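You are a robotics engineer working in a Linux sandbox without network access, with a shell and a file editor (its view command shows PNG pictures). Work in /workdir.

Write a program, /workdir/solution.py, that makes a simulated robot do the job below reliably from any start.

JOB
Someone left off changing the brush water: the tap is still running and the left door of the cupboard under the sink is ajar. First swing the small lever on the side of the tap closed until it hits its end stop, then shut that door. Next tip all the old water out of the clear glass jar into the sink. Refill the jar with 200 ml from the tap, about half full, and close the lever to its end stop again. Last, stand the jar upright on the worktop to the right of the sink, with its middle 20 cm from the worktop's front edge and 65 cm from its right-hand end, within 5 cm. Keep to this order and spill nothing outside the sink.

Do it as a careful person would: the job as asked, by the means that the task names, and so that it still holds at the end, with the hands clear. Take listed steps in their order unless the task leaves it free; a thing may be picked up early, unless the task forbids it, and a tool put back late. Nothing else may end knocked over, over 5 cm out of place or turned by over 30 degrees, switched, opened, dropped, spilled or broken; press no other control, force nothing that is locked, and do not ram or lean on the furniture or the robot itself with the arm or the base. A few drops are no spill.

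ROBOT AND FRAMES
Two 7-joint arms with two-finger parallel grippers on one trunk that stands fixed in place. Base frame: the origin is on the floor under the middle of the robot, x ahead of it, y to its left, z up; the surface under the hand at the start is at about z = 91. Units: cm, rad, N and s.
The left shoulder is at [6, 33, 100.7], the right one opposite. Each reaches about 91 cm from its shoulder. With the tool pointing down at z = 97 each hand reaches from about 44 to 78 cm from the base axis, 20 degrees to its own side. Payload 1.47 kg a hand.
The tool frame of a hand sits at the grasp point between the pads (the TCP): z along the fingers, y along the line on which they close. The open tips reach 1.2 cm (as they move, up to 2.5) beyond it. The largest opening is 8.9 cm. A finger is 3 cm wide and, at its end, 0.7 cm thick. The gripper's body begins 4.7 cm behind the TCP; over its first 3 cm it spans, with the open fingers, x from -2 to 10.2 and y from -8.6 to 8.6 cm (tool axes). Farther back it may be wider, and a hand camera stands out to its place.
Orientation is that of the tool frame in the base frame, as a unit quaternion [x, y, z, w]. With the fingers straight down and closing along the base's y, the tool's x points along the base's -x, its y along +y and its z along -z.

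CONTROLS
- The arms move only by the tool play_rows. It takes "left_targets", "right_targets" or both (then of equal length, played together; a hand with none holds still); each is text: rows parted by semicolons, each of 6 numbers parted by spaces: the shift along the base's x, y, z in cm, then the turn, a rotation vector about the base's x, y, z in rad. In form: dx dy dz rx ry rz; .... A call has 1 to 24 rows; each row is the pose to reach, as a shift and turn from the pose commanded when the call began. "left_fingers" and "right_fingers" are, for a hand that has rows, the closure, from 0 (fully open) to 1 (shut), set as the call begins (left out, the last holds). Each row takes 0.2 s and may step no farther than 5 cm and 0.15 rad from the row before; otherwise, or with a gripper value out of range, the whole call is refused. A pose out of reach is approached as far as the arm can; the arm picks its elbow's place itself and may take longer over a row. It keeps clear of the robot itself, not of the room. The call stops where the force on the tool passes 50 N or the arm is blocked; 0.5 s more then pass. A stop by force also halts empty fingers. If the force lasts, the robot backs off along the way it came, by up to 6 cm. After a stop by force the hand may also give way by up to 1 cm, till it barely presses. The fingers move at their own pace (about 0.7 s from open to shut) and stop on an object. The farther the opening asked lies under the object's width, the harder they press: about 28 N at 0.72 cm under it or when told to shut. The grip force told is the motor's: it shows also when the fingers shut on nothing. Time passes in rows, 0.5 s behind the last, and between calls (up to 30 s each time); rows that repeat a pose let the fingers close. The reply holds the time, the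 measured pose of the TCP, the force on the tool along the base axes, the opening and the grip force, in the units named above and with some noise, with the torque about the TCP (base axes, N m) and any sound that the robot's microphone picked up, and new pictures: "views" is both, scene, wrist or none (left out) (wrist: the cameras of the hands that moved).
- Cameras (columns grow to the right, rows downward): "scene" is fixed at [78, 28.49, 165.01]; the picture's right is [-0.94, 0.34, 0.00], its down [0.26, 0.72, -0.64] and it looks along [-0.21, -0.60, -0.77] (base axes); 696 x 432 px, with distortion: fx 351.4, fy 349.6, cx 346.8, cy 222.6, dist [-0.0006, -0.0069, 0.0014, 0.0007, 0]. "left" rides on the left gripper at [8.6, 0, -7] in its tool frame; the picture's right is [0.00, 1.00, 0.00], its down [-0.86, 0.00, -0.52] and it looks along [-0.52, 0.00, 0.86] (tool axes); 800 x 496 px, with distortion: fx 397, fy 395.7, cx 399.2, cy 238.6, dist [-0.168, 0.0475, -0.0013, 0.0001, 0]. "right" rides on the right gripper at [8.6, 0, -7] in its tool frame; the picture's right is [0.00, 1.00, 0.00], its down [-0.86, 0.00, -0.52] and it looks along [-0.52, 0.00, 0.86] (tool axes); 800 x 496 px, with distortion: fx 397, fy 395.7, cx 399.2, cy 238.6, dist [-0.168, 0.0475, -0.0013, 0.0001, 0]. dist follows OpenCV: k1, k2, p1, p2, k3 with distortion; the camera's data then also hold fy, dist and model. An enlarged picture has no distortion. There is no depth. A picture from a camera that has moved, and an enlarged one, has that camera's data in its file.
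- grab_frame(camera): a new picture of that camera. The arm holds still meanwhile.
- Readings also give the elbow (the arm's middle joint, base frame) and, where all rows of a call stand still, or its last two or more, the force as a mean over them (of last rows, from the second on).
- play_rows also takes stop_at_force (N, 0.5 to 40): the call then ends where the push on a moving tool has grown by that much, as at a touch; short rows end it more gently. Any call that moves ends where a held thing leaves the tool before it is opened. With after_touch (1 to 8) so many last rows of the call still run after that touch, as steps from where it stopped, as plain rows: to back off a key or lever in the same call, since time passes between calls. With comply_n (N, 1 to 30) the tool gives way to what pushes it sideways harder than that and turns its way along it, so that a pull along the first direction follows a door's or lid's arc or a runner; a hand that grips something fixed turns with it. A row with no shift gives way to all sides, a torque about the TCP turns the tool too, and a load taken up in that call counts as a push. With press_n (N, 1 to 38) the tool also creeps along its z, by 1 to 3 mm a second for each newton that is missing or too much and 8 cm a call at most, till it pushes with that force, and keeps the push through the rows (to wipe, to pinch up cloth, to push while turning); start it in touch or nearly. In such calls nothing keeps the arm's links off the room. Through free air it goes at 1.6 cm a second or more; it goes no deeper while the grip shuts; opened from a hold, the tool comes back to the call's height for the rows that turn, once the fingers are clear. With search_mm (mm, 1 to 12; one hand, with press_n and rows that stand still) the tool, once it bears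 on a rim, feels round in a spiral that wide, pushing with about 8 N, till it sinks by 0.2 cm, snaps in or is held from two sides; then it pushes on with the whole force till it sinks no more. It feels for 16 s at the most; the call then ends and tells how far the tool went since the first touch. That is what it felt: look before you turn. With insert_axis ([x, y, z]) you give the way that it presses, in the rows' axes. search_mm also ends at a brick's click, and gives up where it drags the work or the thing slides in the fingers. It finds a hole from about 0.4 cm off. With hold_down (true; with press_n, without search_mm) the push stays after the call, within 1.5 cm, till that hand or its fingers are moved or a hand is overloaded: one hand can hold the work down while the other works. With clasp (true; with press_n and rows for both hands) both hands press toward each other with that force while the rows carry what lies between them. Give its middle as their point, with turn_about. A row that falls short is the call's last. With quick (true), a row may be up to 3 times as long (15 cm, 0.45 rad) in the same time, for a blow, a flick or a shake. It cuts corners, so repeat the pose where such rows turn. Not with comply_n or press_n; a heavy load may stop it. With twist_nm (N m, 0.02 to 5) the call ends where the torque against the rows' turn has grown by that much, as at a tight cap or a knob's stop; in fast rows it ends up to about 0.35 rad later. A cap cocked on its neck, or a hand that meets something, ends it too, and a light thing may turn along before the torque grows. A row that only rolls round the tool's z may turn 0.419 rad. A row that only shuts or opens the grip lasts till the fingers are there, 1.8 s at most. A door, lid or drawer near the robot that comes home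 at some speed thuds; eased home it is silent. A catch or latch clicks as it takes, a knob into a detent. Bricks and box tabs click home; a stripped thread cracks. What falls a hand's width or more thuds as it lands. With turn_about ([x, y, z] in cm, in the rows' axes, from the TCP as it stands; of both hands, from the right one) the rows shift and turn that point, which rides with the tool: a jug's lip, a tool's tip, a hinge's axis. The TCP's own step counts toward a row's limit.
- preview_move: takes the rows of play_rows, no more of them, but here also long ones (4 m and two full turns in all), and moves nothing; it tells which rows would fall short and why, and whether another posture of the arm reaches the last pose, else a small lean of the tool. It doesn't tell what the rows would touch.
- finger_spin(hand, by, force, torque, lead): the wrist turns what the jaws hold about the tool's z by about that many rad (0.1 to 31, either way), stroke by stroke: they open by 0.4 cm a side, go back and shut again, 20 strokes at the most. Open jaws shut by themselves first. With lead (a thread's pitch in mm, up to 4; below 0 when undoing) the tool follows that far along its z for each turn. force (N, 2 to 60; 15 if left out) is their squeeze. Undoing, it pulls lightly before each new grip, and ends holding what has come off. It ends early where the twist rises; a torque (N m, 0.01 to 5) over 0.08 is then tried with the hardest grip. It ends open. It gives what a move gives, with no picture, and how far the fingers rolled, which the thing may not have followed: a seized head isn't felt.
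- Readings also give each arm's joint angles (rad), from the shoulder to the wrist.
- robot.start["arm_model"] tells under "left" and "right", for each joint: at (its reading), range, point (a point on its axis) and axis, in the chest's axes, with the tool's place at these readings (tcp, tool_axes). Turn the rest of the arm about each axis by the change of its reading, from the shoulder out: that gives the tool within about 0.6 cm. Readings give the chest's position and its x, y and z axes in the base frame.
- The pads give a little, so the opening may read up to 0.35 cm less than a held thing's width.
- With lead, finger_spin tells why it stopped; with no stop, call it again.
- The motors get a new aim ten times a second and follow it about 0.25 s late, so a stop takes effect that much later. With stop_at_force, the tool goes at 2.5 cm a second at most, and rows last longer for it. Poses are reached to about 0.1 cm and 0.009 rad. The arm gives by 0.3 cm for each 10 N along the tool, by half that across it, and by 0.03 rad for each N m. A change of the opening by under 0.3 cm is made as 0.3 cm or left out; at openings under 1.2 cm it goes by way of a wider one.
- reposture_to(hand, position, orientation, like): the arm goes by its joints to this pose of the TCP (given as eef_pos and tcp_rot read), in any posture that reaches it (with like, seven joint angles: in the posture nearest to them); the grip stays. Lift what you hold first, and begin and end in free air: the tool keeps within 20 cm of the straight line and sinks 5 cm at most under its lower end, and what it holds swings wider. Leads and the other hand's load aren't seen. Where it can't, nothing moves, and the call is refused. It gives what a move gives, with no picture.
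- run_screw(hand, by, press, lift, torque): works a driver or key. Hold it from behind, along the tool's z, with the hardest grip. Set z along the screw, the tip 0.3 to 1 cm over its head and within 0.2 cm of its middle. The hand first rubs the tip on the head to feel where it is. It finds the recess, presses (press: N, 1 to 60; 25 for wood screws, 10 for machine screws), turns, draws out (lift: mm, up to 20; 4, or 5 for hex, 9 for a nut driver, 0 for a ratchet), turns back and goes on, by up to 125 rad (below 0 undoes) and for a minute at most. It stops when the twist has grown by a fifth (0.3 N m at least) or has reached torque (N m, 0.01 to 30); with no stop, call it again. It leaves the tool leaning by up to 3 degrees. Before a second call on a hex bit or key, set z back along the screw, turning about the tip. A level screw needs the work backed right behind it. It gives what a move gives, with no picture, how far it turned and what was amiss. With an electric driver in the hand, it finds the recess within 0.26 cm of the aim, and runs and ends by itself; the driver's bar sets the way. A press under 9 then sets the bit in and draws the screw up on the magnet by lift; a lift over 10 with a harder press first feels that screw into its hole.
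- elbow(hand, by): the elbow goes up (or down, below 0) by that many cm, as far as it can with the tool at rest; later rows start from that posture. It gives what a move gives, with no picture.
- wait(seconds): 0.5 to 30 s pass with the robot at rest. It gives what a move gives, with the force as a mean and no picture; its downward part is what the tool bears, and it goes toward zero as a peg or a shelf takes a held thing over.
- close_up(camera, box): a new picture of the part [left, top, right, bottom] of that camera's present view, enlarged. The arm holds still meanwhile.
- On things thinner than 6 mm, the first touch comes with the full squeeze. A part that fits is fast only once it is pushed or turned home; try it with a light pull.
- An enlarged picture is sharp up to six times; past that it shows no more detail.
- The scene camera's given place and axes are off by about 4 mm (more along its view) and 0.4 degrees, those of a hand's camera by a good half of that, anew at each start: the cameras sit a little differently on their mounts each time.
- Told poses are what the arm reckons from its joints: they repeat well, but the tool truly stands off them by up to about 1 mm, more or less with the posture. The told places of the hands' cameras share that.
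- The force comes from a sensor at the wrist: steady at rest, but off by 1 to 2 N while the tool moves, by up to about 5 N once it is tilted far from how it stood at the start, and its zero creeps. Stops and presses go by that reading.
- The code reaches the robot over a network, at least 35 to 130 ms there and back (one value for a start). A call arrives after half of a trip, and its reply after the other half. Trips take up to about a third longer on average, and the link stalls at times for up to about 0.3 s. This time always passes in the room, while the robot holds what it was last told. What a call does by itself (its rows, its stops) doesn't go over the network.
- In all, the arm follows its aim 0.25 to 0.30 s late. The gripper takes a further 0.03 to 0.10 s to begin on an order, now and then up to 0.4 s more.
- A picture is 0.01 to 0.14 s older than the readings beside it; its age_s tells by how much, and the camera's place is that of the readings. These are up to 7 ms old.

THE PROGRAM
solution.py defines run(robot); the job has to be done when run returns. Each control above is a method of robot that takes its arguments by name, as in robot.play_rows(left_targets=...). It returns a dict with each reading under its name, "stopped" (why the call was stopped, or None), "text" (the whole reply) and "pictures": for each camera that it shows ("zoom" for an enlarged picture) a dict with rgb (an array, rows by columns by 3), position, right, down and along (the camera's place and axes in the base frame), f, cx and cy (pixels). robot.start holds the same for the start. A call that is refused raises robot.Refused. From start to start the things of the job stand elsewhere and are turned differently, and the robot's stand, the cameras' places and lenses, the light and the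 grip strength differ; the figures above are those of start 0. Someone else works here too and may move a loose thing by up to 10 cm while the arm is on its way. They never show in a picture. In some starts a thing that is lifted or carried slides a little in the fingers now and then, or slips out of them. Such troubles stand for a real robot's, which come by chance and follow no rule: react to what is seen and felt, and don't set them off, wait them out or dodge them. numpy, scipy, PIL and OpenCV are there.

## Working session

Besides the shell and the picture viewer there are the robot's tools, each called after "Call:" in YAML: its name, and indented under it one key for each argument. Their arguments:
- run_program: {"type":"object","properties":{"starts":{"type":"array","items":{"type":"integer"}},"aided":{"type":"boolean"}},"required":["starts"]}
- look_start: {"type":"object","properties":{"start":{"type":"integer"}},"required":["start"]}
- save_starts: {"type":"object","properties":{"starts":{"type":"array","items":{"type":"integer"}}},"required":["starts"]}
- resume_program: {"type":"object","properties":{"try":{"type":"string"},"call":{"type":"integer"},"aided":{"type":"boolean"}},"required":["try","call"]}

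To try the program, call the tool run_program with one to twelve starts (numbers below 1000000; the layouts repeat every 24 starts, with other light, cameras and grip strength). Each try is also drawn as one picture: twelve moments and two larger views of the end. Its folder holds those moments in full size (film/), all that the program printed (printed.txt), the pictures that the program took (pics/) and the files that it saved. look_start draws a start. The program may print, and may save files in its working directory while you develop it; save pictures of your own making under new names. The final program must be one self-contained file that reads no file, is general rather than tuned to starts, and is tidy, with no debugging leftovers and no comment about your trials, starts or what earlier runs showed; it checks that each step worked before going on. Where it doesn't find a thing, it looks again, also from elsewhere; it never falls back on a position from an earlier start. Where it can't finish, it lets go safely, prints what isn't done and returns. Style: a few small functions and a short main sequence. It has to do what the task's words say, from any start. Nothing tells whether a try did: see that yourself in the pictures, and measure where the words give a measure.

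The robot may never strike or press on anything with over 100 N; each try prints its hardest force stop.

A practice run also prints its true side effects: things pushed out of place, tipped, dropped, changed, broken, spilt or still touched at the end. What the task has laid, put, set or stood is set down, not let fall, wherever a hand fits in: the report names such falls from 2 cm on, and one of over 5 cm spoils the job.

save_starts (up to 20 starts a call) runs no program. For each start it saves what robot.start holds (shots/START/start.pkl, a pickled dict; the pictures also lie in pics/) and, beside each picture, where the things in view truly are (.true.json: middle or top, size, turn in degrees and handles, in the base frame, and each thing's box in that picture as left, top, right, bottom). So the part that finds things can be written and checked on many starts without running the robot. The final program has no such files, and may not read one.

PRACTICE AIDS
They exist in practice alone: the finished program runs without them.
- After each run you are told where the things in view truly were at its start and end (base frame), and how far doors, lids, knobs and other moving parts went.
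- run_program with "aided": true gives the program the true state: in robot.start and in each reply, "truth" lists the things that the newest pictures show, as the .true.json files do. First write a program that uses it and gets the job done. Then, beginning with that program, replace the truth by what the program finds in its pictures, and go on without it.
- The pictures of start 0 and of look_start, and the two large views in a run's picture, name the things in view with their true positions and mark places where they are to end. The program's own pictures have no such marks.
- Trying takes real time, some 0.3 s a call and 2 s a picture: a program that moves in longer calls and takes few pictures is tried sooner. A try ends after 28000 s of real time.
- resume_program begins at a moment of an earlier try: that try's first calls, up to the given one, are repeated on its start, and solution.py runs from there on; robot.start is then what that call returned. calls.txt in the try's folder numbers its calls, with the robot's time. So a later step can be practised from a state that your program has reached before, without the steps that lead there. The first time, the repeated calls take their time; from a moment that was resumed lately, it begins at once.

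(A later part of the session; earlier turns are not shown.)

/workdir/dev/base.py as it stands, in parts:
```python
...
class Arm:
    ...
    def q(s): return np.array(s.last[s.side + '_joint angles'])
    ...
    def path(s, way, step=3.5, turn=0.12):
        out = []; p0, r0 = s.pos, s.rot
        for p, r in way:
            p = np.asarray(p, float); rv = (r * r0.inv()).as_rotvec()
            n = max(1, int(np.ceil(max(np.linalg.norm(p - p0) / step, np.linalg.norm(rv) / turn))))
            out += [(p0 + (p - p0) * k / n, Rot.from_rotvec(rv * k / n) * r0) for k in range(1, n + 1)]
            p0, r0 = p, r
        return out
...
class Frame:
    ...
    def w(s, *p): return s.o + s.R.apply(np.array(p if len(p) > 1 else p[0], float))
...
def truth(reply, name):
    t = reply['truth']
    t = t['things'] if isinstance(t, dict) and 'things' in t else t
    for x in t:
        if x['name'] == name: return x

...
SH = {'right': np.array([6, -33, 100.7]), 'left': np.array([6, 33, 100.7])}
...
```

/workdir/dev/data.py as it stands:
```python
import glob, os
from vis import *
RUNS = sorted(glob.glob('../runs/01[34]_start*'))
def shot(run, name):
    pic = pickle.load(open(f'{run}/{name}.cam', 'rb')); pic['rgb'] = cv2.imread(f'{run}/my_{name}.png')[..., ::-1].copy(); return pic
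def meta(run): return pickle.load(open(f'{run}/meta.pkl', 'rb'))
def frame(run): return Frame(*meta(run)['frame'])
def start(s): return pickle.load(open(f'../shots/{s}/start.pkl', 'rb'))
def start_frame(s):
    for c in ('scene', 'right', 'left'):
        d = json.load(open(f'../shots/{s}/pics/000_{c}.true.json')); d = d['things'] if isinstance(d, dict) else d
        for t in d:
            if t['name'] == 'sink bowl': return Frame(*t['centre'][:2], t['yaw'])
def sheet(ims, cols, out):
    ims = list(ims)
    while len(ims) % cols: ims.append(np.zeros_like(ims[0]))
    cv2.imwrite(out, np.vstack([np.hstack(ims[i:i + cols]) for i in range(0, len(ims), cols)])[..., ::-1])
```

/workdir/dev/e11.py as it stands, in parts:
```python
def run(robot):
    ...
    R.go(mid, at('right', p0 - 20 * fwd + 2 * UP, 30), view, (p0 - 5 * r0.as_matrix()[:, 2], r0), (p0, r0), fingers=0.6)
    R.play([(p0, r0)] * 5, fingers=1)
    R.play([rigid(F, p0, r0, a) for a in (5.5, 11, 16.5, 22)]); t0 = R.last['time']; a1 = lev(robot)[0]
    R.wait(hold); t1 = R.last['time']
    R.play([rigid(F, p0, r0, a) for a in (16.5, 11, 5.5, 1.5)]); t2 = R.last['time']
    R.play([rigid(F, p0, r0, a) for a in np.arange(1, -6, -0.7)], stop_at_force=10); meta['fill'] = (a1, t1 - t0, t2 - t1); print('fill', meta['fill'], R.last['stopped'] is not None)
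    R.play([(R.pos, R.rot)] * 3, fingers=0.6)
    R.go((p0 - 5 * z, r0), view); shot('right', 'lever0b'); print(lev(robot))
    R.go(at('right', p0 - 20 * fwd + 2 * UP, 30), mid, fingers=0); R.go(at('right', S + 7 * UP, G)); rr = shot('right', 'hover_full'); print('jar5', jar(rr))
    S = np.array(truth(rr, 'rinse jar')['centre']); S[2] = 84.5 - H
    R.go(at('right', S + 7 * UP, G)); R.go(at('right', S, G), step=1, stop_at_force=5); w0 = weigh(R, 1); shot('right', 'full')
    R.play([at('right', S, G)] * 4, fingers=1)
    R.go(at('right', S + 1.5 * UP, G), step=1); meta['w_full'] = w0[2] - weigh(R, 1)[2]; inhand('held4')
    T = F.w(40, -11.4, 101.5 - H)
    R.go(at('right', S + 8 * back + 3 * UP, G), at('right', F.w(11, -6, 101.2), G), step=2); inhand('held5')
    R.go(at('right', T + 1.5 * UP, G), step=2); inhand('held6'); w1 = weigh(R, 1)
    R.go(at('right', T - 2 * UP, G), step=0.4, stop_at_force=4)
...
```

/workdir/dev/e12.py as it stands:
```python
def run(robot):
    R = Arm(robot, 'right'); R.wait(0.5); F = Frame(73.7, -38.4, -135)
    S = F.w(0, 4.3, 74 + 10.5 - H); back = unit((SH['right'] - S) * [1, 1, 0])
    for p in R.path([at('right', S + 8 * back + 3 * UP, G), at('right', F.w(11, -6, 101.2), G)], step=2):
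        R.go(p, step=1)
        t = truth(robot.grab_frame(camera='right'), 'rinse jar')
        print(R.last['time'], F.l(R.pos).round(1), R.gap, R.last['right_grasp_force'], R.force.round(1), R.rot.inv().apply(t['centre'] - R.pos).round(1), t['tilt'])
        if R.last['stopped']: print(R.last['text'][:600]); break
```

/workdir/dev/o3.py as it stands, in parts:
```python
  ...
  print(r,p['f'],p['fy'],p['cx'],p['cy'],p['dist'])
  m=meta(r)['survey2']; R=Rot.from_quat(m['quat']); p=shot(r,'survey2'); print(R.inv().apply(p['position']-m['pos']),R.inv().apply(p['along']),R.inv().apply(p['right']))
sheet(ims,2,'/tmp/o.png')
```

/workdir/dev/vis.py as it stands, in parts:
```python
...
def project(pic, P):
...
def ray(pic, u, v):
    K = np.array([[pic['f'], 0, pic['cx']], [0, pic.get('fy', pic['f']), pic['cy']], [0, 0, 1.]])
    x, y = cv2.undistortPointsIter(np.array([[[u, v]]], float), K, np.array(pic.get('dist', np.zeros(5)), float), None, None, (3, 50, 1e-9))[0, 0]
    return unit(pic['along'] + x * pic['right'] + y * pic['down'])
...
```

View /tmp/o.png

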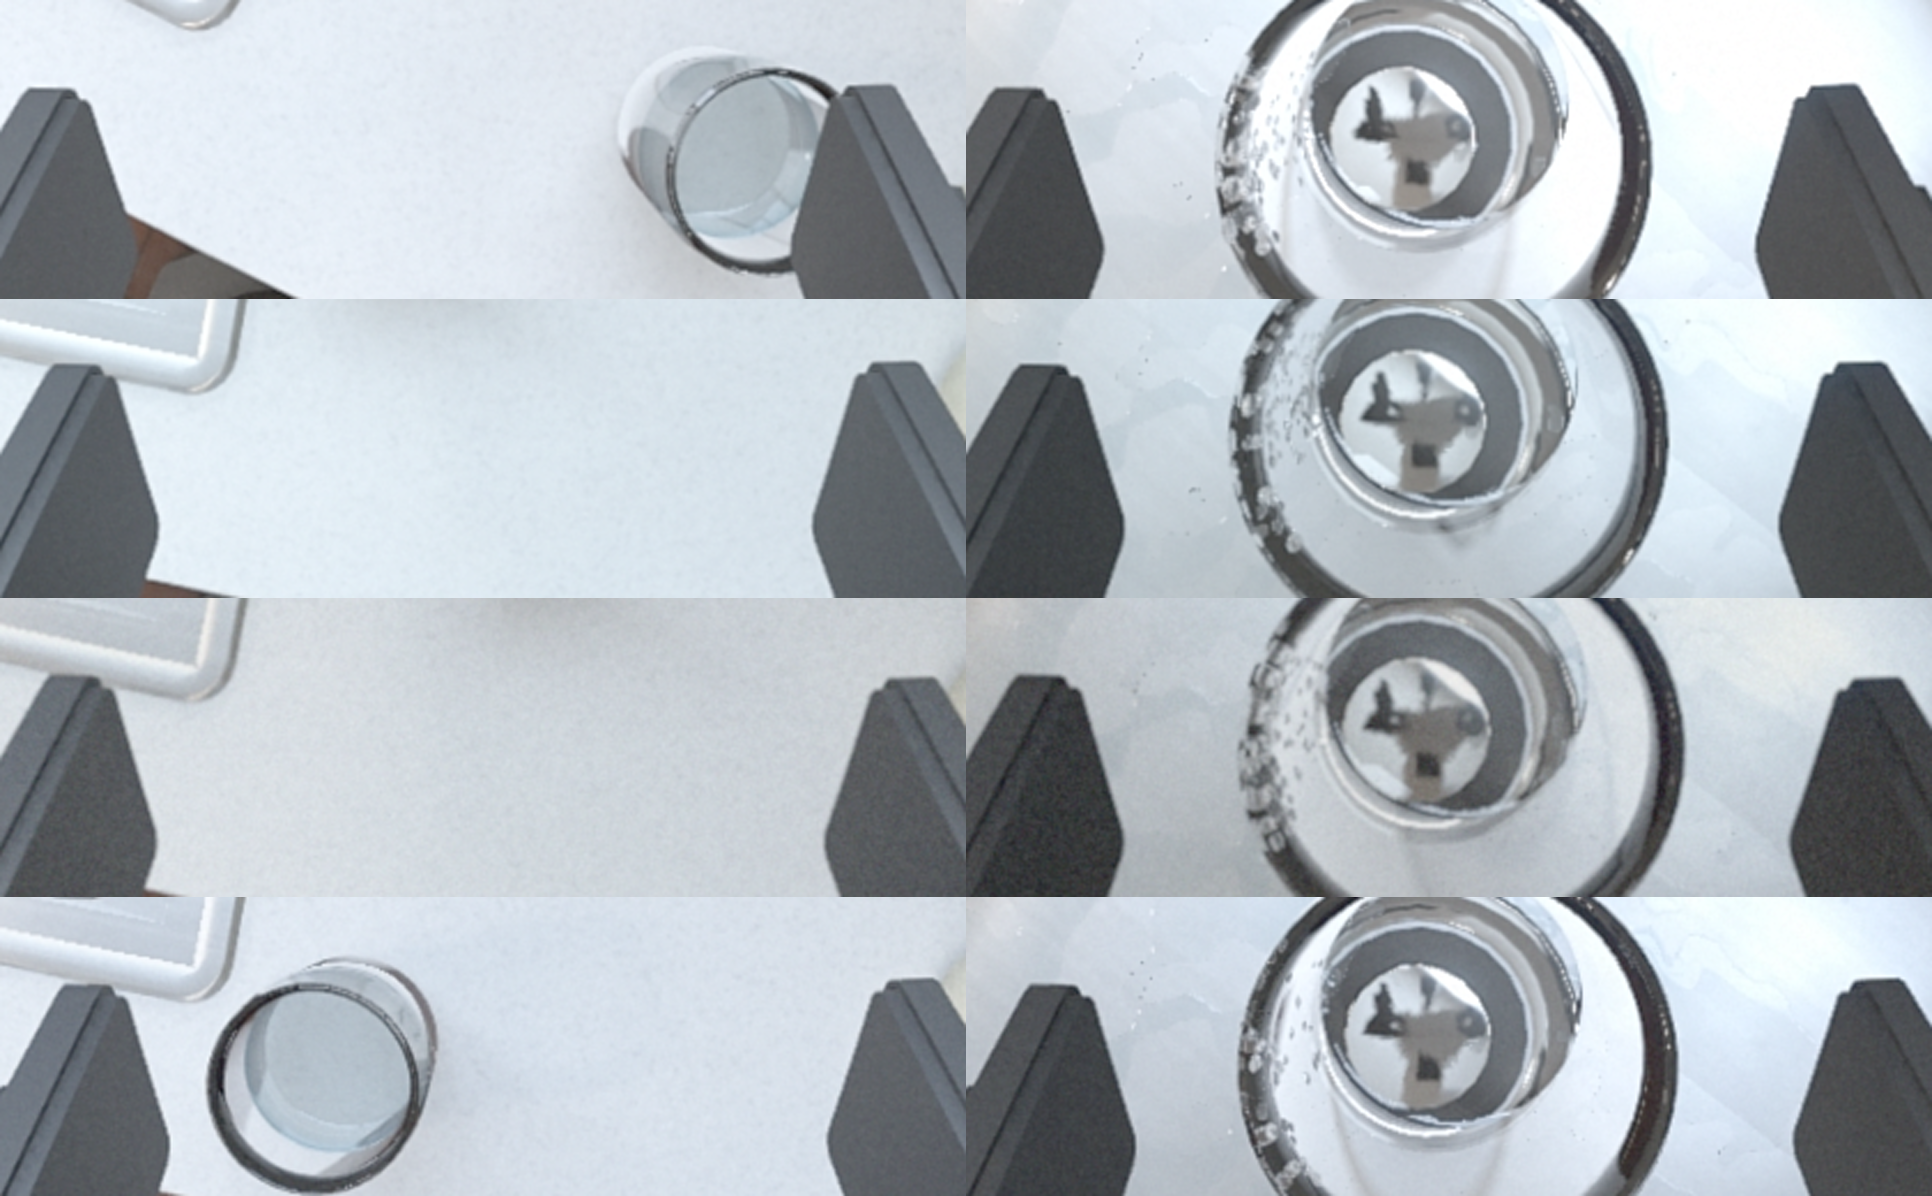

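```bash
cd /workdir/dev && cat > o4.py <<'E'
from data import *
ims=[]
for r in RUNS[2:6]:
  F=frame(r)
  for n in ('top40','lever40','lever0','lever0b'):
    p=shot(r,n); c=project(p,F.w(4.5,21,99.5)).astype(int)
    im=cv2.getRectSubPix(p['rgb'],(200,200),(float(c[0]),float(c[1])))
    ims.append(cv2.resize(im,None,fx=2.2,fy=2.2,interpolation=cv2.INTER_CUBIC))
sheet(ims[:12],4,'/tmp/o.png')
E
python3 o4.py
```

```text
(no output)
```

View /tmp/o.png

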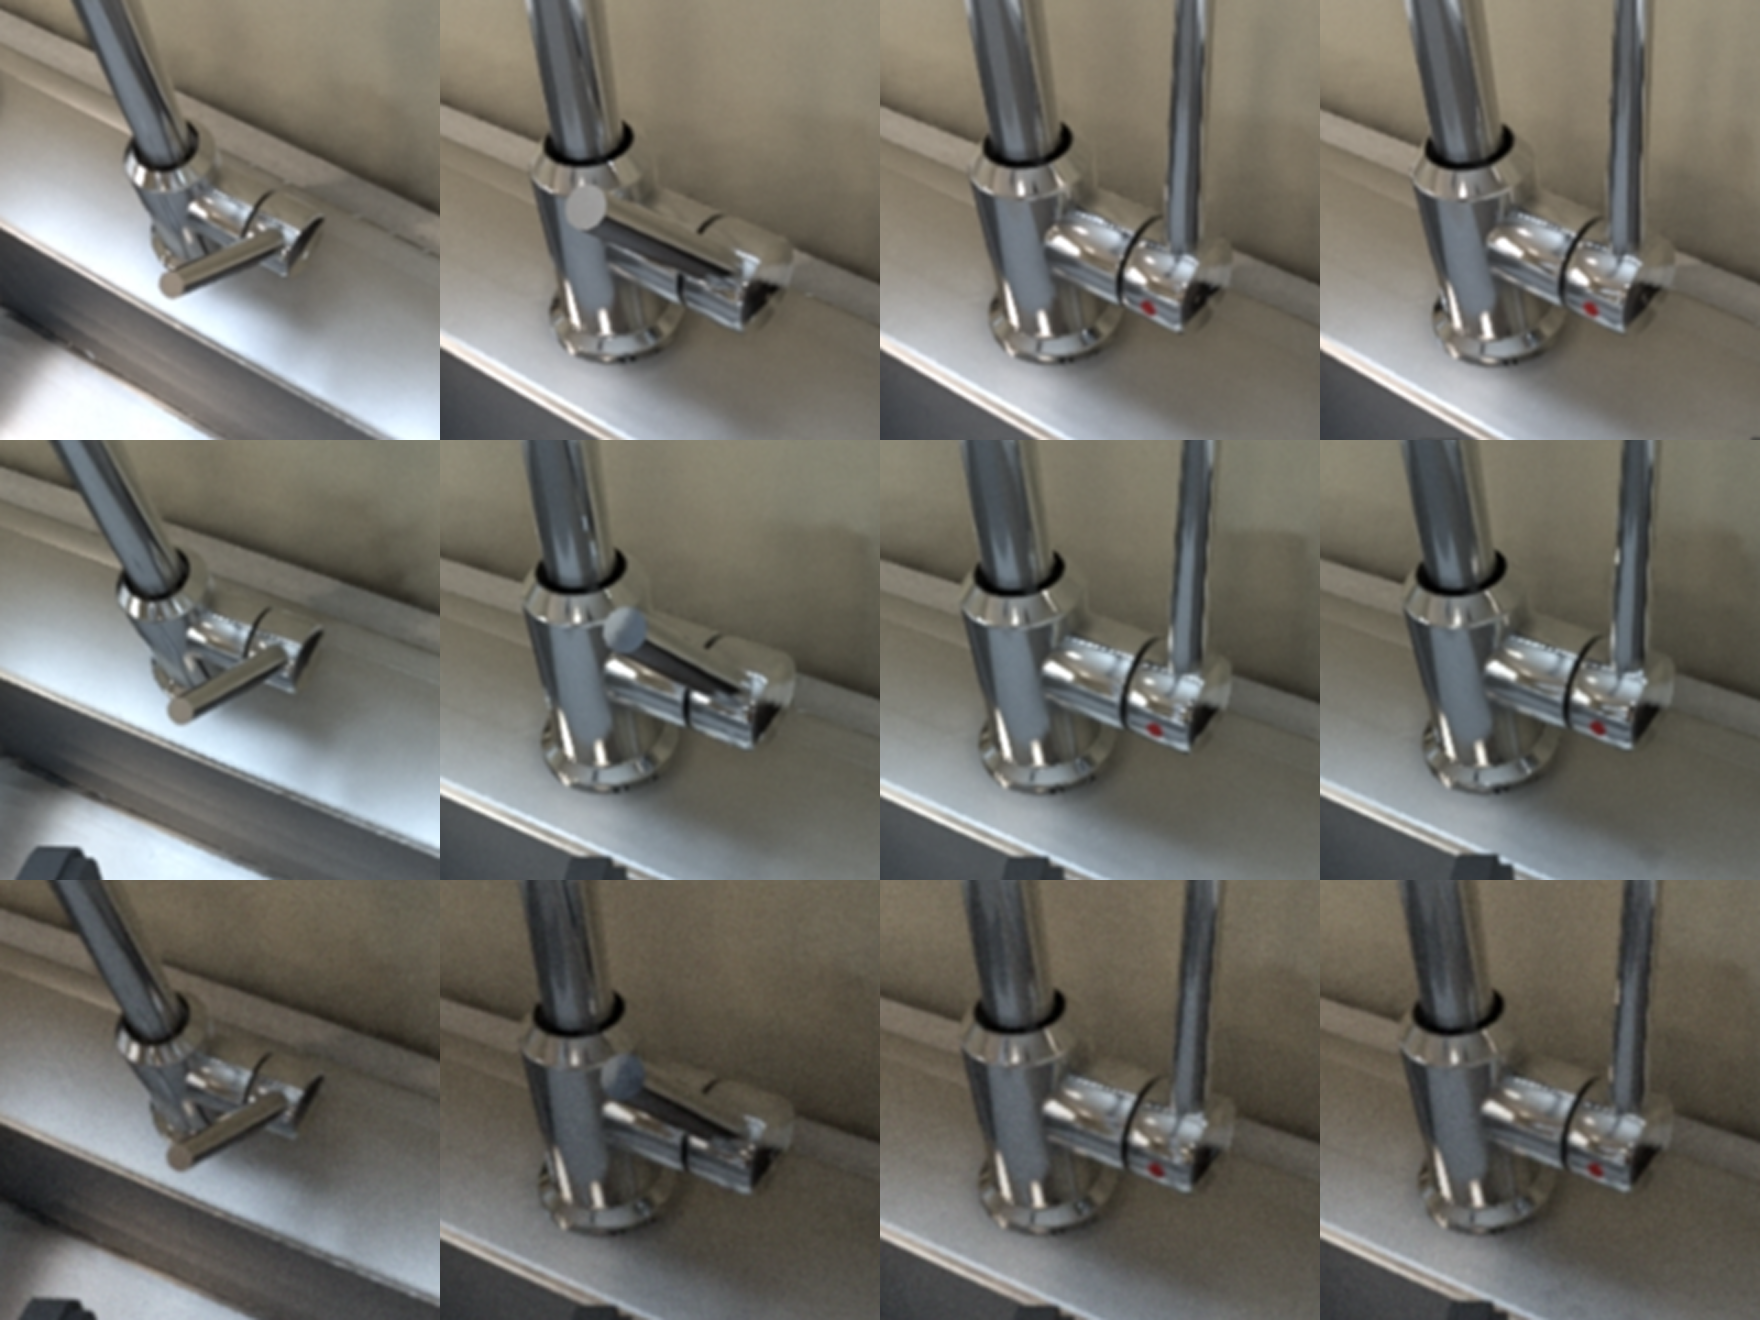

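```bash
cd /workdir/dev && cat > see.py <<'E'
import itertools
import cv2
import numpy as np
from scipy.ndimage import map_coordinates
from scipy.spatial.transform import Rotation as Rot

X, Y, UP = np.eye(3)
WORKTOP = 91.0

def unit(v):
    return v / np.linalg.norm(v, axis=-1, keepdims=True)

def heading(degrees):
    a = np.radians(degrees)[..., None]
    return np.cos(a) * X + np.sin(a) * Y

class View:
    """A picture that tells the colour at points of the room."""
    def __init__(self, picture, shift=0.0):
        self.pic = picture
        self.eye = picture['position'] + shift
        self.rgb = np.log(cv2.GaussianBlur(picture['rgb'].astype(np.float32), (0, 0), 0.8) + 10)
        self.grey = self.rgb.mean(axis=2)

    def at(self, points, image=None):
        pic, d = self.pic, points - self.eye
        depth = np.where(d @ pic['along'] > 1, d @ pic['along'], np.nan)
        x, y = d @ pic['right'] / depth, d @ pic['down'] / depth
        k1, k2, p1, p2, k3 = pic.get('dist', np.zeros(5))
        r2 = np.where(x * x + y * y < 3, x * x + y * y, np.nan)
        gain = 1 + r2 * (k1 + r2 * (k2 + r2 * k3))
        u = pic['cx'] + pic['f'] * (x * gain + 2 * p1 * x * y + p2 * (r2 + 2 * x * x))
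        v = pic['cy'] + pic.get('fy', pic['f']) * (y * gain + 2 * p2 * x * y + p1 * (r2 + 2 * y * y))
        return map_coordinates(self.grey if image is None else image, np.nan_to_num([v, u], nan=-9), order=1, cval=np.nan)

    def edge(self, points, across, image=None, gain=2.0):
        return np.nan_to_num(np.tanh(gain * (self.at(points + across, image) - self.at(points - across, image))))

def best_fit(score, guess, reach, rounds=4):
    """Coarse-to-fine search; score(candidates, spacing) rates each row of candidates."""
    guess, reach = np.array(guess, float), np.array(reach, float)
    grid = np.array(list(itertools.product(np.linspace(-1, 1, 7), repeat=len(guess))))
    for _ in range(rounds):
        candidates = guess + grid * reach
        scores = score(candidates, reach[0] / 3)
        guess, reach = candidates[scores.argmax()], reach / 2.5
    return guess, scores.max()

def segments(*edges):
    """Points along straight edges, each given as (from, to, normal), and their normals."""
    points = [np.linspace(a, b, 30) for a, b, _ in edges]
    return np.vstack(points), np.repeat([n for _, _, n in edges], 30, axis=0)

SINK = segments(([-23.1, -14, 91], [-23.1, 14, 91], -X), ([23.1, -14, 91], [23.1, 14, 91], X),
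                ([-19, -18.6, 91], [19, -18.6, 91], -Y), ([-19, 18.6, 91], [19, 18.6, 91], Y),
                ([-40, -31.4, 91], [60, -31.4, 91], Y))

def search_sink(views):
    x, y = np.mgrid[-60:200, -160:130]
    grid = np.dstack([x, y, np.full(x.shape, WORKTOP)])
    slopes = [sum(view.edge(grid, 1.2 * axis) for view in views) for axis in (X, Y)]
    found = []
    for yaw in np.arange(-180, 180, 2.0):
        points, normals = (Rot.from_euler('z', yaw, degrees=True).apply(v) for v in SINK)
        score = 0
        for axis in (0, 1):
            kernel = np.zeros((141, 141), np.float32)
            np.add.at(kernel, tuple(np.round(points[:, :2].T + 70).astype(int)), normals[:, axis])
            score = score + cv2.filter2D(slopes[axis], -1, kernel, borderType=cv2.BORDER_CONSTANT)
        found.append((score.max() / len(points), x.flat[score.argmax()], y.flat[score.argmax()], yaw))
    return max(found), found

def fit_sink(views, guess, reach=2.0, model=SINK):
    def score(candidates, spacing):
        u, v = heading(candidates[:, 2:]), heading(candidates[:, 2:] + 90)
        points, normals = (p[:, :1] * u + p[:, 1:2] * v + p[:, 2:] * UP for p in model)
        points = points + (candidates * [1, 1, 0])[:, None]
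        return sum(view.edge(points, normals * max(spacing, 0.12)).mean(axis=1) for view in views)
    return best_fit(score, guess, [reach, reach, reach * 1.5], 5)
E
cat > t1.py <<'E'
from data import *
import see, time
for s in range(24):
    st=start(s); F=start_frame(s); t=time.time()
    vs=[see.View(p) for p in st['pictures'].values()]
    b,found=see.search_sink(vs); t1=time.time()
    other=max(f for f in found if abs((f[3]-b[3]+180)%360-180)>14)
    g,sc=see.fit_sink(vs,b[1:])
    print(s,np.array(b),'2nd %.2f'%other[0],(g-[*F.o[:2],F.yaw]),'%.2f'%sc,'%.1f %.1f'%(t1-t,time.time()-t1))
E
python3 t1.py
```

```text
0 [   2.44   73.    -38.   -136.  ] 2nd 2.07 [-0.5  -0.08  0.16] 0.87 1.7 0.1
1 [   2.42   81.    -31.   -136.  ] 2nd 2.05 [-0.26 -0.18  0.12] 0.98 1.7 0.1
2 [   2.36   80.    -31.   -136.  ] 2nd 1.95 [-0.43  0.27  0.02] 0.83 1.7 0.1
3 [   1.73   73.    -38.   -134.  ] 2nd 1.28 [-0.25  0.43  0.14] 0.64 1.8 0.1
4 [   2.18   73.    -38.   -136.  ] 2nd 1.80 [-0.34  0.03 -0.16] 0.65 1.7 0.1
5 [   2.42   73.    -39.   -136.  ] 2nd 1.97 [-0.77 -0.47 -0.29] 0.74 1.6 0.1
6 [   1.87   73.    -38.   -136.  ] 2nd 1.44 [-0.12  0.32  0.12] 0.76 1.6 0.1
7 [   1.93   77.    -35.   -136.  ] 2nd 1.45 [-0.33 -0.01 -0.18] 0.46 1.7 0.1
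8 [   1.81   73.    -38.   -136.  ] 2nd 1.34 [-0.92  0.23  0.27] 0.54 1.7 0.1
9 [   1.66   73.    -38.   -134.  ] 2nd 1.23 [-0.77 -0.03  0.13] 0.51 1.7 0.1
10 [   1.96   76.    -35.   -134.  ] 2nd 1.51 [-0.79  0.07 -0.34] 0.64 1.7 0.1
11 [   2.21   73.    -38.   -134.  ] 2nd 1.91 [-0.36  0.05  0.13] 0.76 1.7 0.1
12 [   2.04   77.    -34.   -136.  ] 2nd 1.58 [-0.42  0.05  0.21] 0.79 1.7 0.1
13 [   1.45   73.    -39.   -136.  ] 2nd 0.97 [-0.51  0.16  0.13] 0.39 1.7 0.1
14 [   2.12   74.    -38.   -134.  ] 2nd 1.59 [-0.07  0.12  0.2 ] 0.61 1.7 0.1
15 [   2.02   73.    -38.   -136.  ] 2nd 1.54 [-0.15  0.26  0.04] 0.58 1.6 0.1
16 [   1.93   73.    -38.   -134.  ] 2nd 1.41 [-0.89 -0.27  0.17] 0.52 1.7 0.1
17 [   2.05   73.    -38.   -136.  ] 2nd 1.64 [-0.14  0.11  0.15] 0.66 1.6 0.1
18 [   2.25   73.    -38.   -136.  ] 2nd 1.82 [-0.64  0.01 -0.03] 0.70 1.6 0.1
19 [   2.28   74.    -39.   -136.  ] 2nd 1.97 [ 0.34 -0.23  0.1 ] 0.65 1.7 0.1
20 [   1.91   73.    -38.   -134.  ] 2nd 1.51 [-0.2   0.32  0.04] 0.71 1.7 0.1
21 [   2.07   73.    -39.   -136.  ] 2nd 1.63 [-0.24 -0.08 -0.25] 0.75 1.6 0.1
22 [   1.62   74.    -39.   -136.  ] 2nd 1.33 [ 0.29 -0.4   0.22] 0.49 1.7 0.1
23 [   1.81   73.    -38.   -134.  ] 2nd 1.42 [-0.23  0.32  0.12] 0.65 1.6 0.1
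```

```bash
cd /workdir/dev && cat > t2.py <<'E'
from data import *
import see
def tool_pic(pic,pos,quat):
    R=Rot.from_quat(quat).inv(); q=dict(pic); q['position']=R.apply(pic['position']-pos)
    for k in ('right','down','along'): q[k]=R.apply(pic[k])
    return q
if __name__=='__main__':
    r=RUNS[3]; m=meta(r)['survey2']; p=tool_pic(shot(r,'survey2'),m['pos'],m['quat'])
    def bp(u,v,ax,val):
        d=ray(p,u,v); return p['position']+d*(val-p['position'][ax])/d[ax]
    print(bp(212,298.7,0,1.5),bp(233,298.7,0,1.5),bp(190,344,0,1.5),bp(240,305.6,1,-4.44),bp(258.7,366.5,1,-4.44),bp(258,374,1,-4.44),bp(253,394,1,-4.44))
    print(bp(589,297.5,0,1.5),bp(568,297.5,0,1.5),bp(610,341,0,1.5),bp(561,304.5,1,4.44),bp(543,366,1,4.44),bp(543.5,373,1,4.44),bp(550,399,1,4.44))
E
python3 t2.py
```

```text
[ 1.5  -5.26  1.41] [ 1.5  -4.63  1.43] [ 1.5  -5.14 -0.38] [ 1.3  -4.44  1.37] [-1.3  -4.44  1.38] [-1.44 -4.44  1.19] [-1.58 -4.44  0.5 ]
[1.5  5.53 1.46] [1.5  4.9  1.48] [ 1.5   5.4  -0.28] [1.73 4.44 0.92] [-0.69  4.44  0.88] [-0.82  4.44  0.72] [-1.    4.44 -0.1 ]
```

```bash
cd /workdir/dev && cat >> see.py <<'E'

def fingertips(top=1.44, pad=1.14):
    return segments(*[e for s in (-1, 1) for e in (([1.5, 4.85 * s, top], [1.5, 5.25 * s, top], UP),
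                                                   ([1.2, 4.44 * s, pad], [-0.8, 4.44 * s, pad], -s * Y))])
FINGERTIPS = fingertips()

def mount_error(picture, position, turn, model=FINGERTIPS):
    view = View(picture)
    points, normals = position + turn.apply(model[0]), turn.apply(model[1])
    def score(candidates, spacing):
        return view.edge(points - turn.apply(candidates)[:, None], normals * max(spacing / 2, 0.03), gain=1).mean(axis=1)
    return best_fit(score, [0, 0, 0], [0.6, 0.6, 0.6], 5)
E
cat > t3.py <<'E'
from data import *
import see
S=[]
for s in range(24):
    st=start(s); g,sc=see.mount_error(st['pictures']['right'],np.array(st['right_eef_pos']),Rot.from_quat(st['right_tcp_rot'])); S.append(g); print(s,g,'%.2f'%sc, end=' | ')
print('\nmean',np.mean(S,0),np.std(S,0))
E0=[];E1=[]
for r in RUNS:
    M=meta(r); F=frame(r); out=[]
    for n in ('survey','sink','survey2','hover0','hover_empty','hover_end'):
        m=M[n]; g,sc=see.mount_error(shot(r,n),m['pos'],Rot.from_quat(m['quat'])); out.append(g)
    print(r[-10:],*out)
    g=out[0]
    def V(n,k=1): return see.View(shot(r,n),k*Rot.from_quat(M[n]['quat']).apply(g))
    t=[*F.o[:2],F.yaw]
    for k,E in ((0,E0),(1,E1)):
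        e=see.fit_sink([V('sink',k)],np.array(t)+[.7,-.5,1])[0]-t; E.append([*F.R.inv().apply([e[0],e[1],0])[:2],e[2]])
print(np.hstack([E0,E1])); print(np.mean(np.hstack([E0,E1]),0),np.std(np.hstack([E0,E1]),0))
E
python3 t3.py
```

```text
0 [ 0.31 -0.35  0.48] 0.41 | 1 [0.16 0.42 0.15] 0.37 | 2 [ 0.17 -0.13 -0.17] 0.57 | 3 [ 0.19 -0.31  0.23] 0.51 | 4 [ 0.16 -0.1   0.33] 0.45 | 5 [-0.07  0.07  0.27] 0.65 | 6 [ 0.1   0.27 -0.08] 0.48 | 7 [ 0.12  0.18 -0.29] 0.48 | 8 [-0.21 -0.05 -0.07] 0.52 | 9 [ 0.51  0.   -0.18] 0.56 | 10 [-0.29  0.1   0.51] 0.64 | 11 [ 0.16 -0.1   0.28] 0.53 | 12 [0.17 0.23 0.13] 0.37 | 13 [0.02 0.06 0.03] 0.55 | 14 [ 0.48 -0.24 -0.4 ] 0.45 | 15 [ 0.41 -0.04 -0.41] 0.59 | 16 [ 0.39 -0.02 -0.4 ] 0.49 | 17 [ 0.13  0.09 -0.13] 0.49 | 18 [ 0.18 -0.02  0.02] 0.52 | 19 [ 0.9   0.29 -0.04] 0.48 | 20 [ 0.11 -0.07  0.33] 0.57 | 21 [ 0.18 -0.01  0.25] 0.55 | 22 [-0.23 -0.31  0.19] 0.44 | 23 [ 0.26 -0.16  0.1 ] 0.54 | 
mean [ 0.18 -0.01  0.05] [0.25 0.19 0.26]
13_start16 [ 0.39 -0.24 -0.4 ] [ 0.43 -0.31 -0.35] [ 0.41 -0.23 -0.47] [ 0.38 -0.27 -0.41] [ 0.45 -0.27 -0.36] [ 0.34 -0.24 -0.37]
013_start2 [ 0.74 -0.29 -0.78] [ 0.13  0.06 -0.11] [ 0.2   0.07 -0.14] [ 0.24  0.05 -0.17] [ 0.15  0.1  -0.13] [ 0.19  0.07 -0.13]
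014_start1 [ 0.26 -0.17 -0.43] [0.27 0.17 0.21] [0.3  0.16 0.05] [0.22 0.17 0.15] [0.36 0.15 0.16] [0.23 0.14 0.19]
14_start13 [-0.04 -0.14 -0.02] [-0.02 -0.13  0.04] [-0.03 -0.13  0.01] [-0.02 -0.13 -0.02] [-0.05 -0.14  0.07] [-0.08 -0.04  0.01]
14_start20 [-0.09 -0.13  0.28] [-0.05 -0.18  0.23] [-0.13 -0.11  0.21] [-0.09 -0.1   0.24] [-0.11 -0.18  0.21] [-0.11 -0.09  0.25]
014_start3 [ 0.15 -0.11  0.21] [ 0.21 -0.08  0.14] [ 0.18 -0.13  0.21] [ 0.19 -0.12  0.21] [ 0.14 -0.12  0.19] [ 0.16 -0.12  0.22]
014_start7 [-0.05  0.06 -0.31] [ 0.01  0.03 -0.3 ] [-0.01  0.05 -0.31] [-0.05  0.04 -0.37] [ 0.02  0.   -0.29] [-0.01  0.07 -0.34]
014_start9 [ 0.58  0.14 -0.13] [ 0.6   0.17 -0.19] [ 0.67  0.15 -0.11] [ 0.62  0.15 -0.19] [ 0.58  0.18 -0.19] [ 0.61  0.09 -0.17]
[[ 0.15  0.27  0.2   0.08 -0.31  0.14]
 [ 0.13 -0.37 -0.07  0.04 -0.22  0.06]
 [ 0.41 -0.7   0.18  0.01 -0.58  0.52]
 [-0.13  0.23  0.49 -0.22  0.11  0.46]
 [-0.1   0.07  0.28  0.03 -0.2  -0.04]
 [ 0.07 -0.45  0.33 -0.17 -0.31  0.3 ]
 [-0.1   0.05 -0.16  0.1  -0.11 -0.08]
 [-0.12 -0.56 -0.13 -0.06 -0.29  0.03]]
[ 0.04 -0.18  0.14 -0.02 -0.24  0.17] [0.18 0.36 0.22 0.11 0.18 0.22]
```

```bash
cd /workdir/dev && cat > t4.py <<'E'
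from data import *
import see
from see import heading, X, Y, unit
def views(r, ref='sink'):
    M=meta(r); m=M[ref]; g,sc=see.mount_error(shot(r,ref),m['pos'],Rot.from_quat(m['quat']))
    return lambda n: see.View(shot(r,n),Rot.from_quat(M[n]['quat']).apply(g))
def W(F,p): return F.o+p[...,:1]*F.U+p[...,1:2]*F.V+p[...,2:]*UP
def gasket(vs,F,rad=1.6,z=100.2):
    ring=np.array([0,23.3,z])+rad*heading(np.linspace(-160,30,30))
    def score(c,sp):
        return -sum(v.at(W(F,ring+c[:,None])).mean(1) for v in vs)
    return see.best_fit(score,[0,0,0],[.9,.9,.9])
def streak(v,F,ang):
    a=np.radians(ang)[:,None]; rod=unit(-np.sin(a)*Y+np.cos(a)*UP+0.065*X)
    axis=W(F,np.array([6.4,23.3,96.2])+rod[:,None]*np.linspace(3,10,24)[:,None])
    side=unit(np.cross(axis[:,-1]-axis[:,0],axis[:,0]-v.eye))[:,None,None]
    e=v.edge(axis[:,:,None]+side*np.linspace(-.7,.7,15)[:,None],side*0.1,gain=3)
    return np.abs(e.mean(1)).mean(1)
if __name__=='__main__':
  ang=np.arange(-10,61,1.)
  for r in RUNS:
    F=frame(r); V=views(r); two=os.path.exists(r+'/top40.cam')
    vs=[V(n) for n in (('top40','lever40') if two else ('lever40',))]
    g,sc=gasket(vs,F)
    out=[]
    for use in ([vs[0]],[vs[-1]],vs,[V('lever0')],[V('lever0b')]):
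        s=sum(streak(v,F,ang) for v in use)/len(use); b=ang[s.argmax()]; out.append('%3d %.2f/%.2f'%(b,s.max(),s[abs(ang-b)>9].max()))
    print(r[-10:],g,'%.2f'%sc,' | '.join(out))
E
python3 t4.py
```

```text
13_start16 [-1.34  1.34 -1.46] -3.57  41 0.47/0.13 |  41 0.47/0.13 |  41 0.47/0.13 |  41 0.27/0.21 |  41 0.31/0.22
013_start2 [-1.16  1.29 -1.44] -3.42  40 0.43/0.13 |  40 0.43/0.13 |  40 0.43/0.13 |   1 0.27/0.25 |   1 0.30/0.29
014_start1 [-0.17  0.53 -0.66] -7.87  39 0.35/0.21 |  40 0.41/0.14 |  40 0.37/0.13 |   3 0.33/0.27 |   3 0.32/0.29
14_start13 [-0.65  0.85 -0.75] -7.59  40 0.36/0.16 |  41 0.47/0.15 |  41 0.39/0.11 |  41 0.28/0.25 |  41 0.28/0.25
14_start20 [-0.53  0.74 -0.77] -7.33  39 0.33/0.19 |  40 0.46/0.14 |  40 0.39/0.11 |  41 0.27/0.23 |  41 0.31/0.23
014_start3 [-0.57  0.69 -0.78] -7.53  39 0.35/0.16 |  41 0.41/0.15 |  40 0.37/0.10 |   2 0.27/0.24 |   2 0.28/0.25
014_start7 [-0.81  1.17 -1.37] -7.76  39 0.32/0.22 |  41 0.42/0.13 |  40 0.37/0.13 |   3 0.32/0.25 |   3 0.31/0.26
014_start9 [-0.55  0.69 -0.71] -7.42  39 0.34/0.21 |  41 0.47/0.16 |  41 0.39/0.12 |  41 0.29/0.28 |   2 0.31/0.29
```

```bash
cd /workdir/dev && cat > t5.py <<'E'
from t4 import *
def gasket(vs,F,rad=1.52,z=100.2):
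    ring=np.array([0,23.3,z])+rad*heading(np.linspace(-160,30,30))
    def score(c,sp):
        return -sum(v.at(W(F,ring+np.pad(c,((0,0),(0,1)))[:,None])).mean(1) for v in vs)
    return see.best_fit(score,[0,0],[.9,.9])
def streak(v,a,b,rad):
    axis=np.linspace(a,b,24,axis=-2)
    side=unit(np.cross(b-a,a-v.eye))[...,None,None,:]
    e=v.edge(axis[...,None,:]+side*np.linspace(-rad,rad,15)[:,None],side*0.1,gain=3)
    return np.abs(e.mean(-2)).mean(-1)
def lever(v,F,ang,r0,r1):
    a=np.radians(ang)[:,None]; rod=unit(-np.sin(a)*Y+np.cos(a)*UP+0.065*X); c=np.array([6.4,23.3,96.2])
    return streak(v,W(F,c+r0*rod),W(F,c+r1*rod),0.7)
if __name__=='__main__':
  ang=np.arange(-10,61,1.)
  for r in RUNS:
    F=frame(r); V=views(r); two=os.path.exists(r+'/top40.cam')
    vs=[V(n) for n in (('top40','lever40') if two else ('lever40',))]
    gs=[gasket([v],F)[0] for v in (vs[0],vs[-1],V('lever0'))]
    out=[]
    for use in ([vs[0]],[vs[-1]],vs,[V('lever0')],[V('lever0b')]):
        s=sum(np.minimum(lever(v,F,ang,3,7),lever(v,F,ang,7,10)) for v in use)/len(use); b=ang[s.argmax()]; out.append('%3d %.2f/%.2f'%(b,s.max(),s[abs(ang-b)>9].max()))
    st=[max(streak(V(n),F.w(du,4.3,80),F.w(du,4.3,96),0.6) for du in (-.3,0,.3)) for n in ('sink','lever40','lever0','lever0b')]
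    print(r[-10:],*gs,' | '.join(out),np.array(st))
E
python3 t5.py
```

```text
13_start16 [-0.07 -0.23] [-0.07 -0.23] [ 0.   -0.25]  41 0.47/0.11 |  41 0.47/0.11 |  41 0.47/0.11 |  42 0.28/0.27 |  41 0.32/0.30 [0.43 0.09 0.02 0.03]
013_start2 [ 0.24 -0.21] [ 0.24 -0.21] [ 0.18 -0.25]  40 0.43/0.13 |  40 0.43/0.13 |  40 0.43/0.13 |   6 0.34/0.23 |   4 0.37/0.26 [0.42 0.09 0.01 0.03]
014_start1 [0.28 0.15] [ 0.3  -0.25] [ 0.28 -0.27]  38 0.35/0.17 |  41 0.42/0.14 |  41 0.38/0.13 |   5 0.40/0.26 |   5 0.39/0.30 [0.45 0.1  0.02 0.04]
14_start13 [-0.13  0.42] [-0.02 -0.05] [ 0.   -0.15]  40 0.34/0.22 |  42 0.49/0.12 |  42 0.38/0.14 |   9 0.32/0.27 |   7 0.34/0.30 [0.41 0.06 0.02 0.05]
14_start20 [0.   0.33] [ 0.02 -0.18] [-0.04 -0.07]  41 0.32/0.20 |  42 0.50/0.09 |  42 0.39/0.15 |   7 0.32/0.27 |  41 0.32/0.31 [0.42 0.13 0.02 0.03]
014_start3 [-0.05  0.25] [ 0.1  -0.18] [ 0.07 -0.16]  41 0.33/0.18 |  41 0.46/0.10 |  41 0.39/0.12 |   6 0.34/0.25 |   6 0.37/0.27 [0.4  0.14 0.02 0.05]
014_start7 [0.14 0.48] [ 0.31 -0.26] [0.27 0.  ]  40 0.33/0.20 |  40 0.44/0.14 |  40 0.39/0.13 |   6 0.36/0.25 |   6 0.37/0.26 [0.42 0.05 0.02 0.04]
014_start9 [-0.02  0.25] [ 0.06 -0.1 ] [ 0.09 -0.13]  41 0.33/0.24 |  41 0.49/0.10 |  41 0.41/0.14 |   6 0.37/0.29 |   7 0.37/0.31 [0.41 0.1  0.02 0.03]
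```

```bash
cd /workdir/dev && cat > t6.py <<'E'
from t4 import *
import time
def door(v,F):
    ang=np.arange(-5,60,.5); d=heading(-ang)[:,None]; n=heading(90-ang)[:,None]
    p=np.array([-42.5,-27.6,13.2])+d*np.linspace(14,41,30)[:,None]-n
    s=v.edge(W(F,p),W(F,.5*n)-F.o).mean(1); b=ang[s.argmax()]; return '%5.1f %.2f/%.2f'%(b,s.max(),s[abs(ang-b)>4].max())
def end(v,F):
    U=np.arange(35,160,.25); p=U[:,None,None]*X+np.linspace(-30,-15,30)[:,None]*Y+91*UP
    s=v.edge(W(F,p),-.5*F.U).mean(1); b=U[s.argmax()]; return '%5.1f %.2f/%.2f'%(b,s.max(),s[abs(U-b)>2].max())
RING=heading(np.arange(0,360,10.))
def rim(v,c,r=3.66,w=0.36):
    g=[v.at(c[...,None,:]+k*RING) for k in (r-w,r,r+w)]
    return np.nan_to_num(np.tanh(2*(np.minimum(g[0],g[2])-g[1]))).mean(-1)
if __name__=='__main__':
  for r in RUNS:
    F=frame(r); V=views(r); M=meta(r)
    print(r[-10:],'door',door(see.View(shot(r,'door20')),F),door(see.View(shot(r,'door0')),F),'end',end(V('end'),F))
  for r in RUNS:
    F=frame(r); V=views(r); M=meta(r); out=[]
    for n,z,ur,vr in (('survey',101.4,(25,75),(-32,25)),('survey2',101.4,(25,75),(-32,25)),('hover0',101.4,(25,75),(-32,25)),('hover_empty',84.4,(-20,20),(-15,15)),('hover_full',84.4,(-20,20),(-15,15))):
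        u,v=np.mgrid[ur[0]:ur[1]:.25,vr[0]:vr[1]:.25]; g=W(F,np.dstack([u,v,0*u+z])); t=time.time()
        s=rim(V(n),g); b=g.reshape(-1,3)[s.argmax()]; T=truth(M[n],'rinse jar')
        out.append('%s %.2f/%.2f'%((b-T['centre'])[:2].round(1) if T else None,s.max(),s[np.linalg.norm(g-b,axis=2)>2].max()))
    print(r[-10:],' | '.join(out),'%.1f'%(time.time()-t))
E
python3 t6.py
```

```text
13_start16 door  18.0 0.81/0.04  -2.5 0.83/0.05 end 105.2 1.00/0.48
013_start2 door  18.0 0.80/0.03  -2.5 0.82/0.11 end 105.2 1.00/0.50
014_start1 door  17.5 0.71/0.10  -3.0 0.75/0.08 end 105.5 1.00/0.49
14_start13 door  18.0 0.81/0.04  -3.0 0.80/0.03 end 105.5 1.00/0.51
14_start20 door  18.0 0.81/0.04  -2.5 0.85/0.04 end 105.2 1.00/0.46
014_start3 door  16.5 0.56/0.15  -4.5 0.48/0.02 end 105.2 0.99/0.48
014_start7 door  18.0 0.83/0.03  -2.5 0.81/0.05 end 105.8 0.99/0.45
014_start9 door  16.5 0.58/0.16  -4.0 0.58/0.06 end 105.5 1.00/0.48
13_start16 [-17.4  -8.7] 0.09/0.09 | [ 0.7 -0.2] 0.14/0.11 | [ 7. -2.] 0.09/0.08 | [-6.5 11.2] 0.05/0.05 | [-7.3 12.4] 0.06/0.03 0.3
013_start2 [-28.4  -4.2] 0.16/0.13 | [-0.1  0.4] 0.18/0.13 | [ 10.  -12.1] 0.13/0.07 | [-5.   4.9] 0.06/0.05 | [16.1  8.9] 0.05/0.04 0.3
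014_start1 [0.1 0.2] 0.20/0.10 | [-15.7  -7.4] 0.17/0.12 | [ 7. -2.] 0.09/0.07 | [-4.7  5. ] 0.07/0.04 | [-4.9  4.9] 0.05/0.05 0.3
14_start13 [ -8.1 -36.5] 0.11/0.10 | [ -4.6 -37.6] 0.14/0.12 | [  9.9 -17.1] 0.09/0.07 | [-4.1 18.5] 0.05/0.04 | [-4.6  4.9] 0.05/0.05 0.3
14_start20 [-32.4  -2.6] 0.12/0.10 | [-12.5 -31.4] 0.14/0.11 | [-13.  -4.] 0.07/0.06 | [0.3 0.2] 0.10/0.05 | [-4.7 17.9] 0.05/0.04 0.3
014_start3 [-25.9 -16.2] 0.11/0.09 | [-27.1 -18.2] 0.15/0.14 | [-11.2  -6.5] 0.09/0.07 | [-7.4 10.2] 0.04/0.04 | [-6.5 11.1] 0.06/0.04 0.3
014_start7 [-17.4 -10.5] 0.12/0.10 | [-19.  -13.2] 0.14/0.10 | [ 5.2 -5.2] 0.08/0.07 | [ 0.3 -0.1] 0.08/0.04 | [0.3 0.2] 0.10/0.05 0.3
014_start9 [-27.2  -1.6] 0.12/0.10 | [ 0.2 -0. ] 0.21/0.13 | [ 4.3 -5.9] 0.07/0.06 | [0.3 0.1] 0.10/0.06 | [0.3 0.1] 0.13/0.06 0.3
```

```bash
cd /workdir/dev && cat > t7.py <<'E'
from t6 import *
import sys
ims=[]
for r in RUNS[2:7]:
    F=frame(r); V=views(r); M=meta(r); row=[]
    for n in ('survey2','hover0','around','hover_empty','hover_full','full','held5','hover_end'):
        T=truth(M[n],'rinse jar'); c=np.array(T['centre']); c[2]=T['foot_top_z'][1]; v=V(n)
        away=unit((c-SH['right'])*[1,1,0]); a0=np.degrees(np.arctan2(away[1],away[0]))
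        rr=np.arange(2.5,4.6,.01)[::-1]; P=c+rr[:,None,None]*heading(a0+np.linspace(180,-180,236))
        im=np.nan_to_num(np.exp(np.dstack([v.at(P,v.rgb[...,k]) for k in range(3)]))-10).clip(0,255).astype(np.uint8)
        for k in (3,3.5,4): im[int((4.59-k)*100),::3]=(255,0,0)
        row.append(np.pad(im,((0,4),(0,4),(0,0))))
    ims+=row
sheet(ims,8,'/tmp/o.png')
E
python3 t7.py
```

```text
(no output)
```

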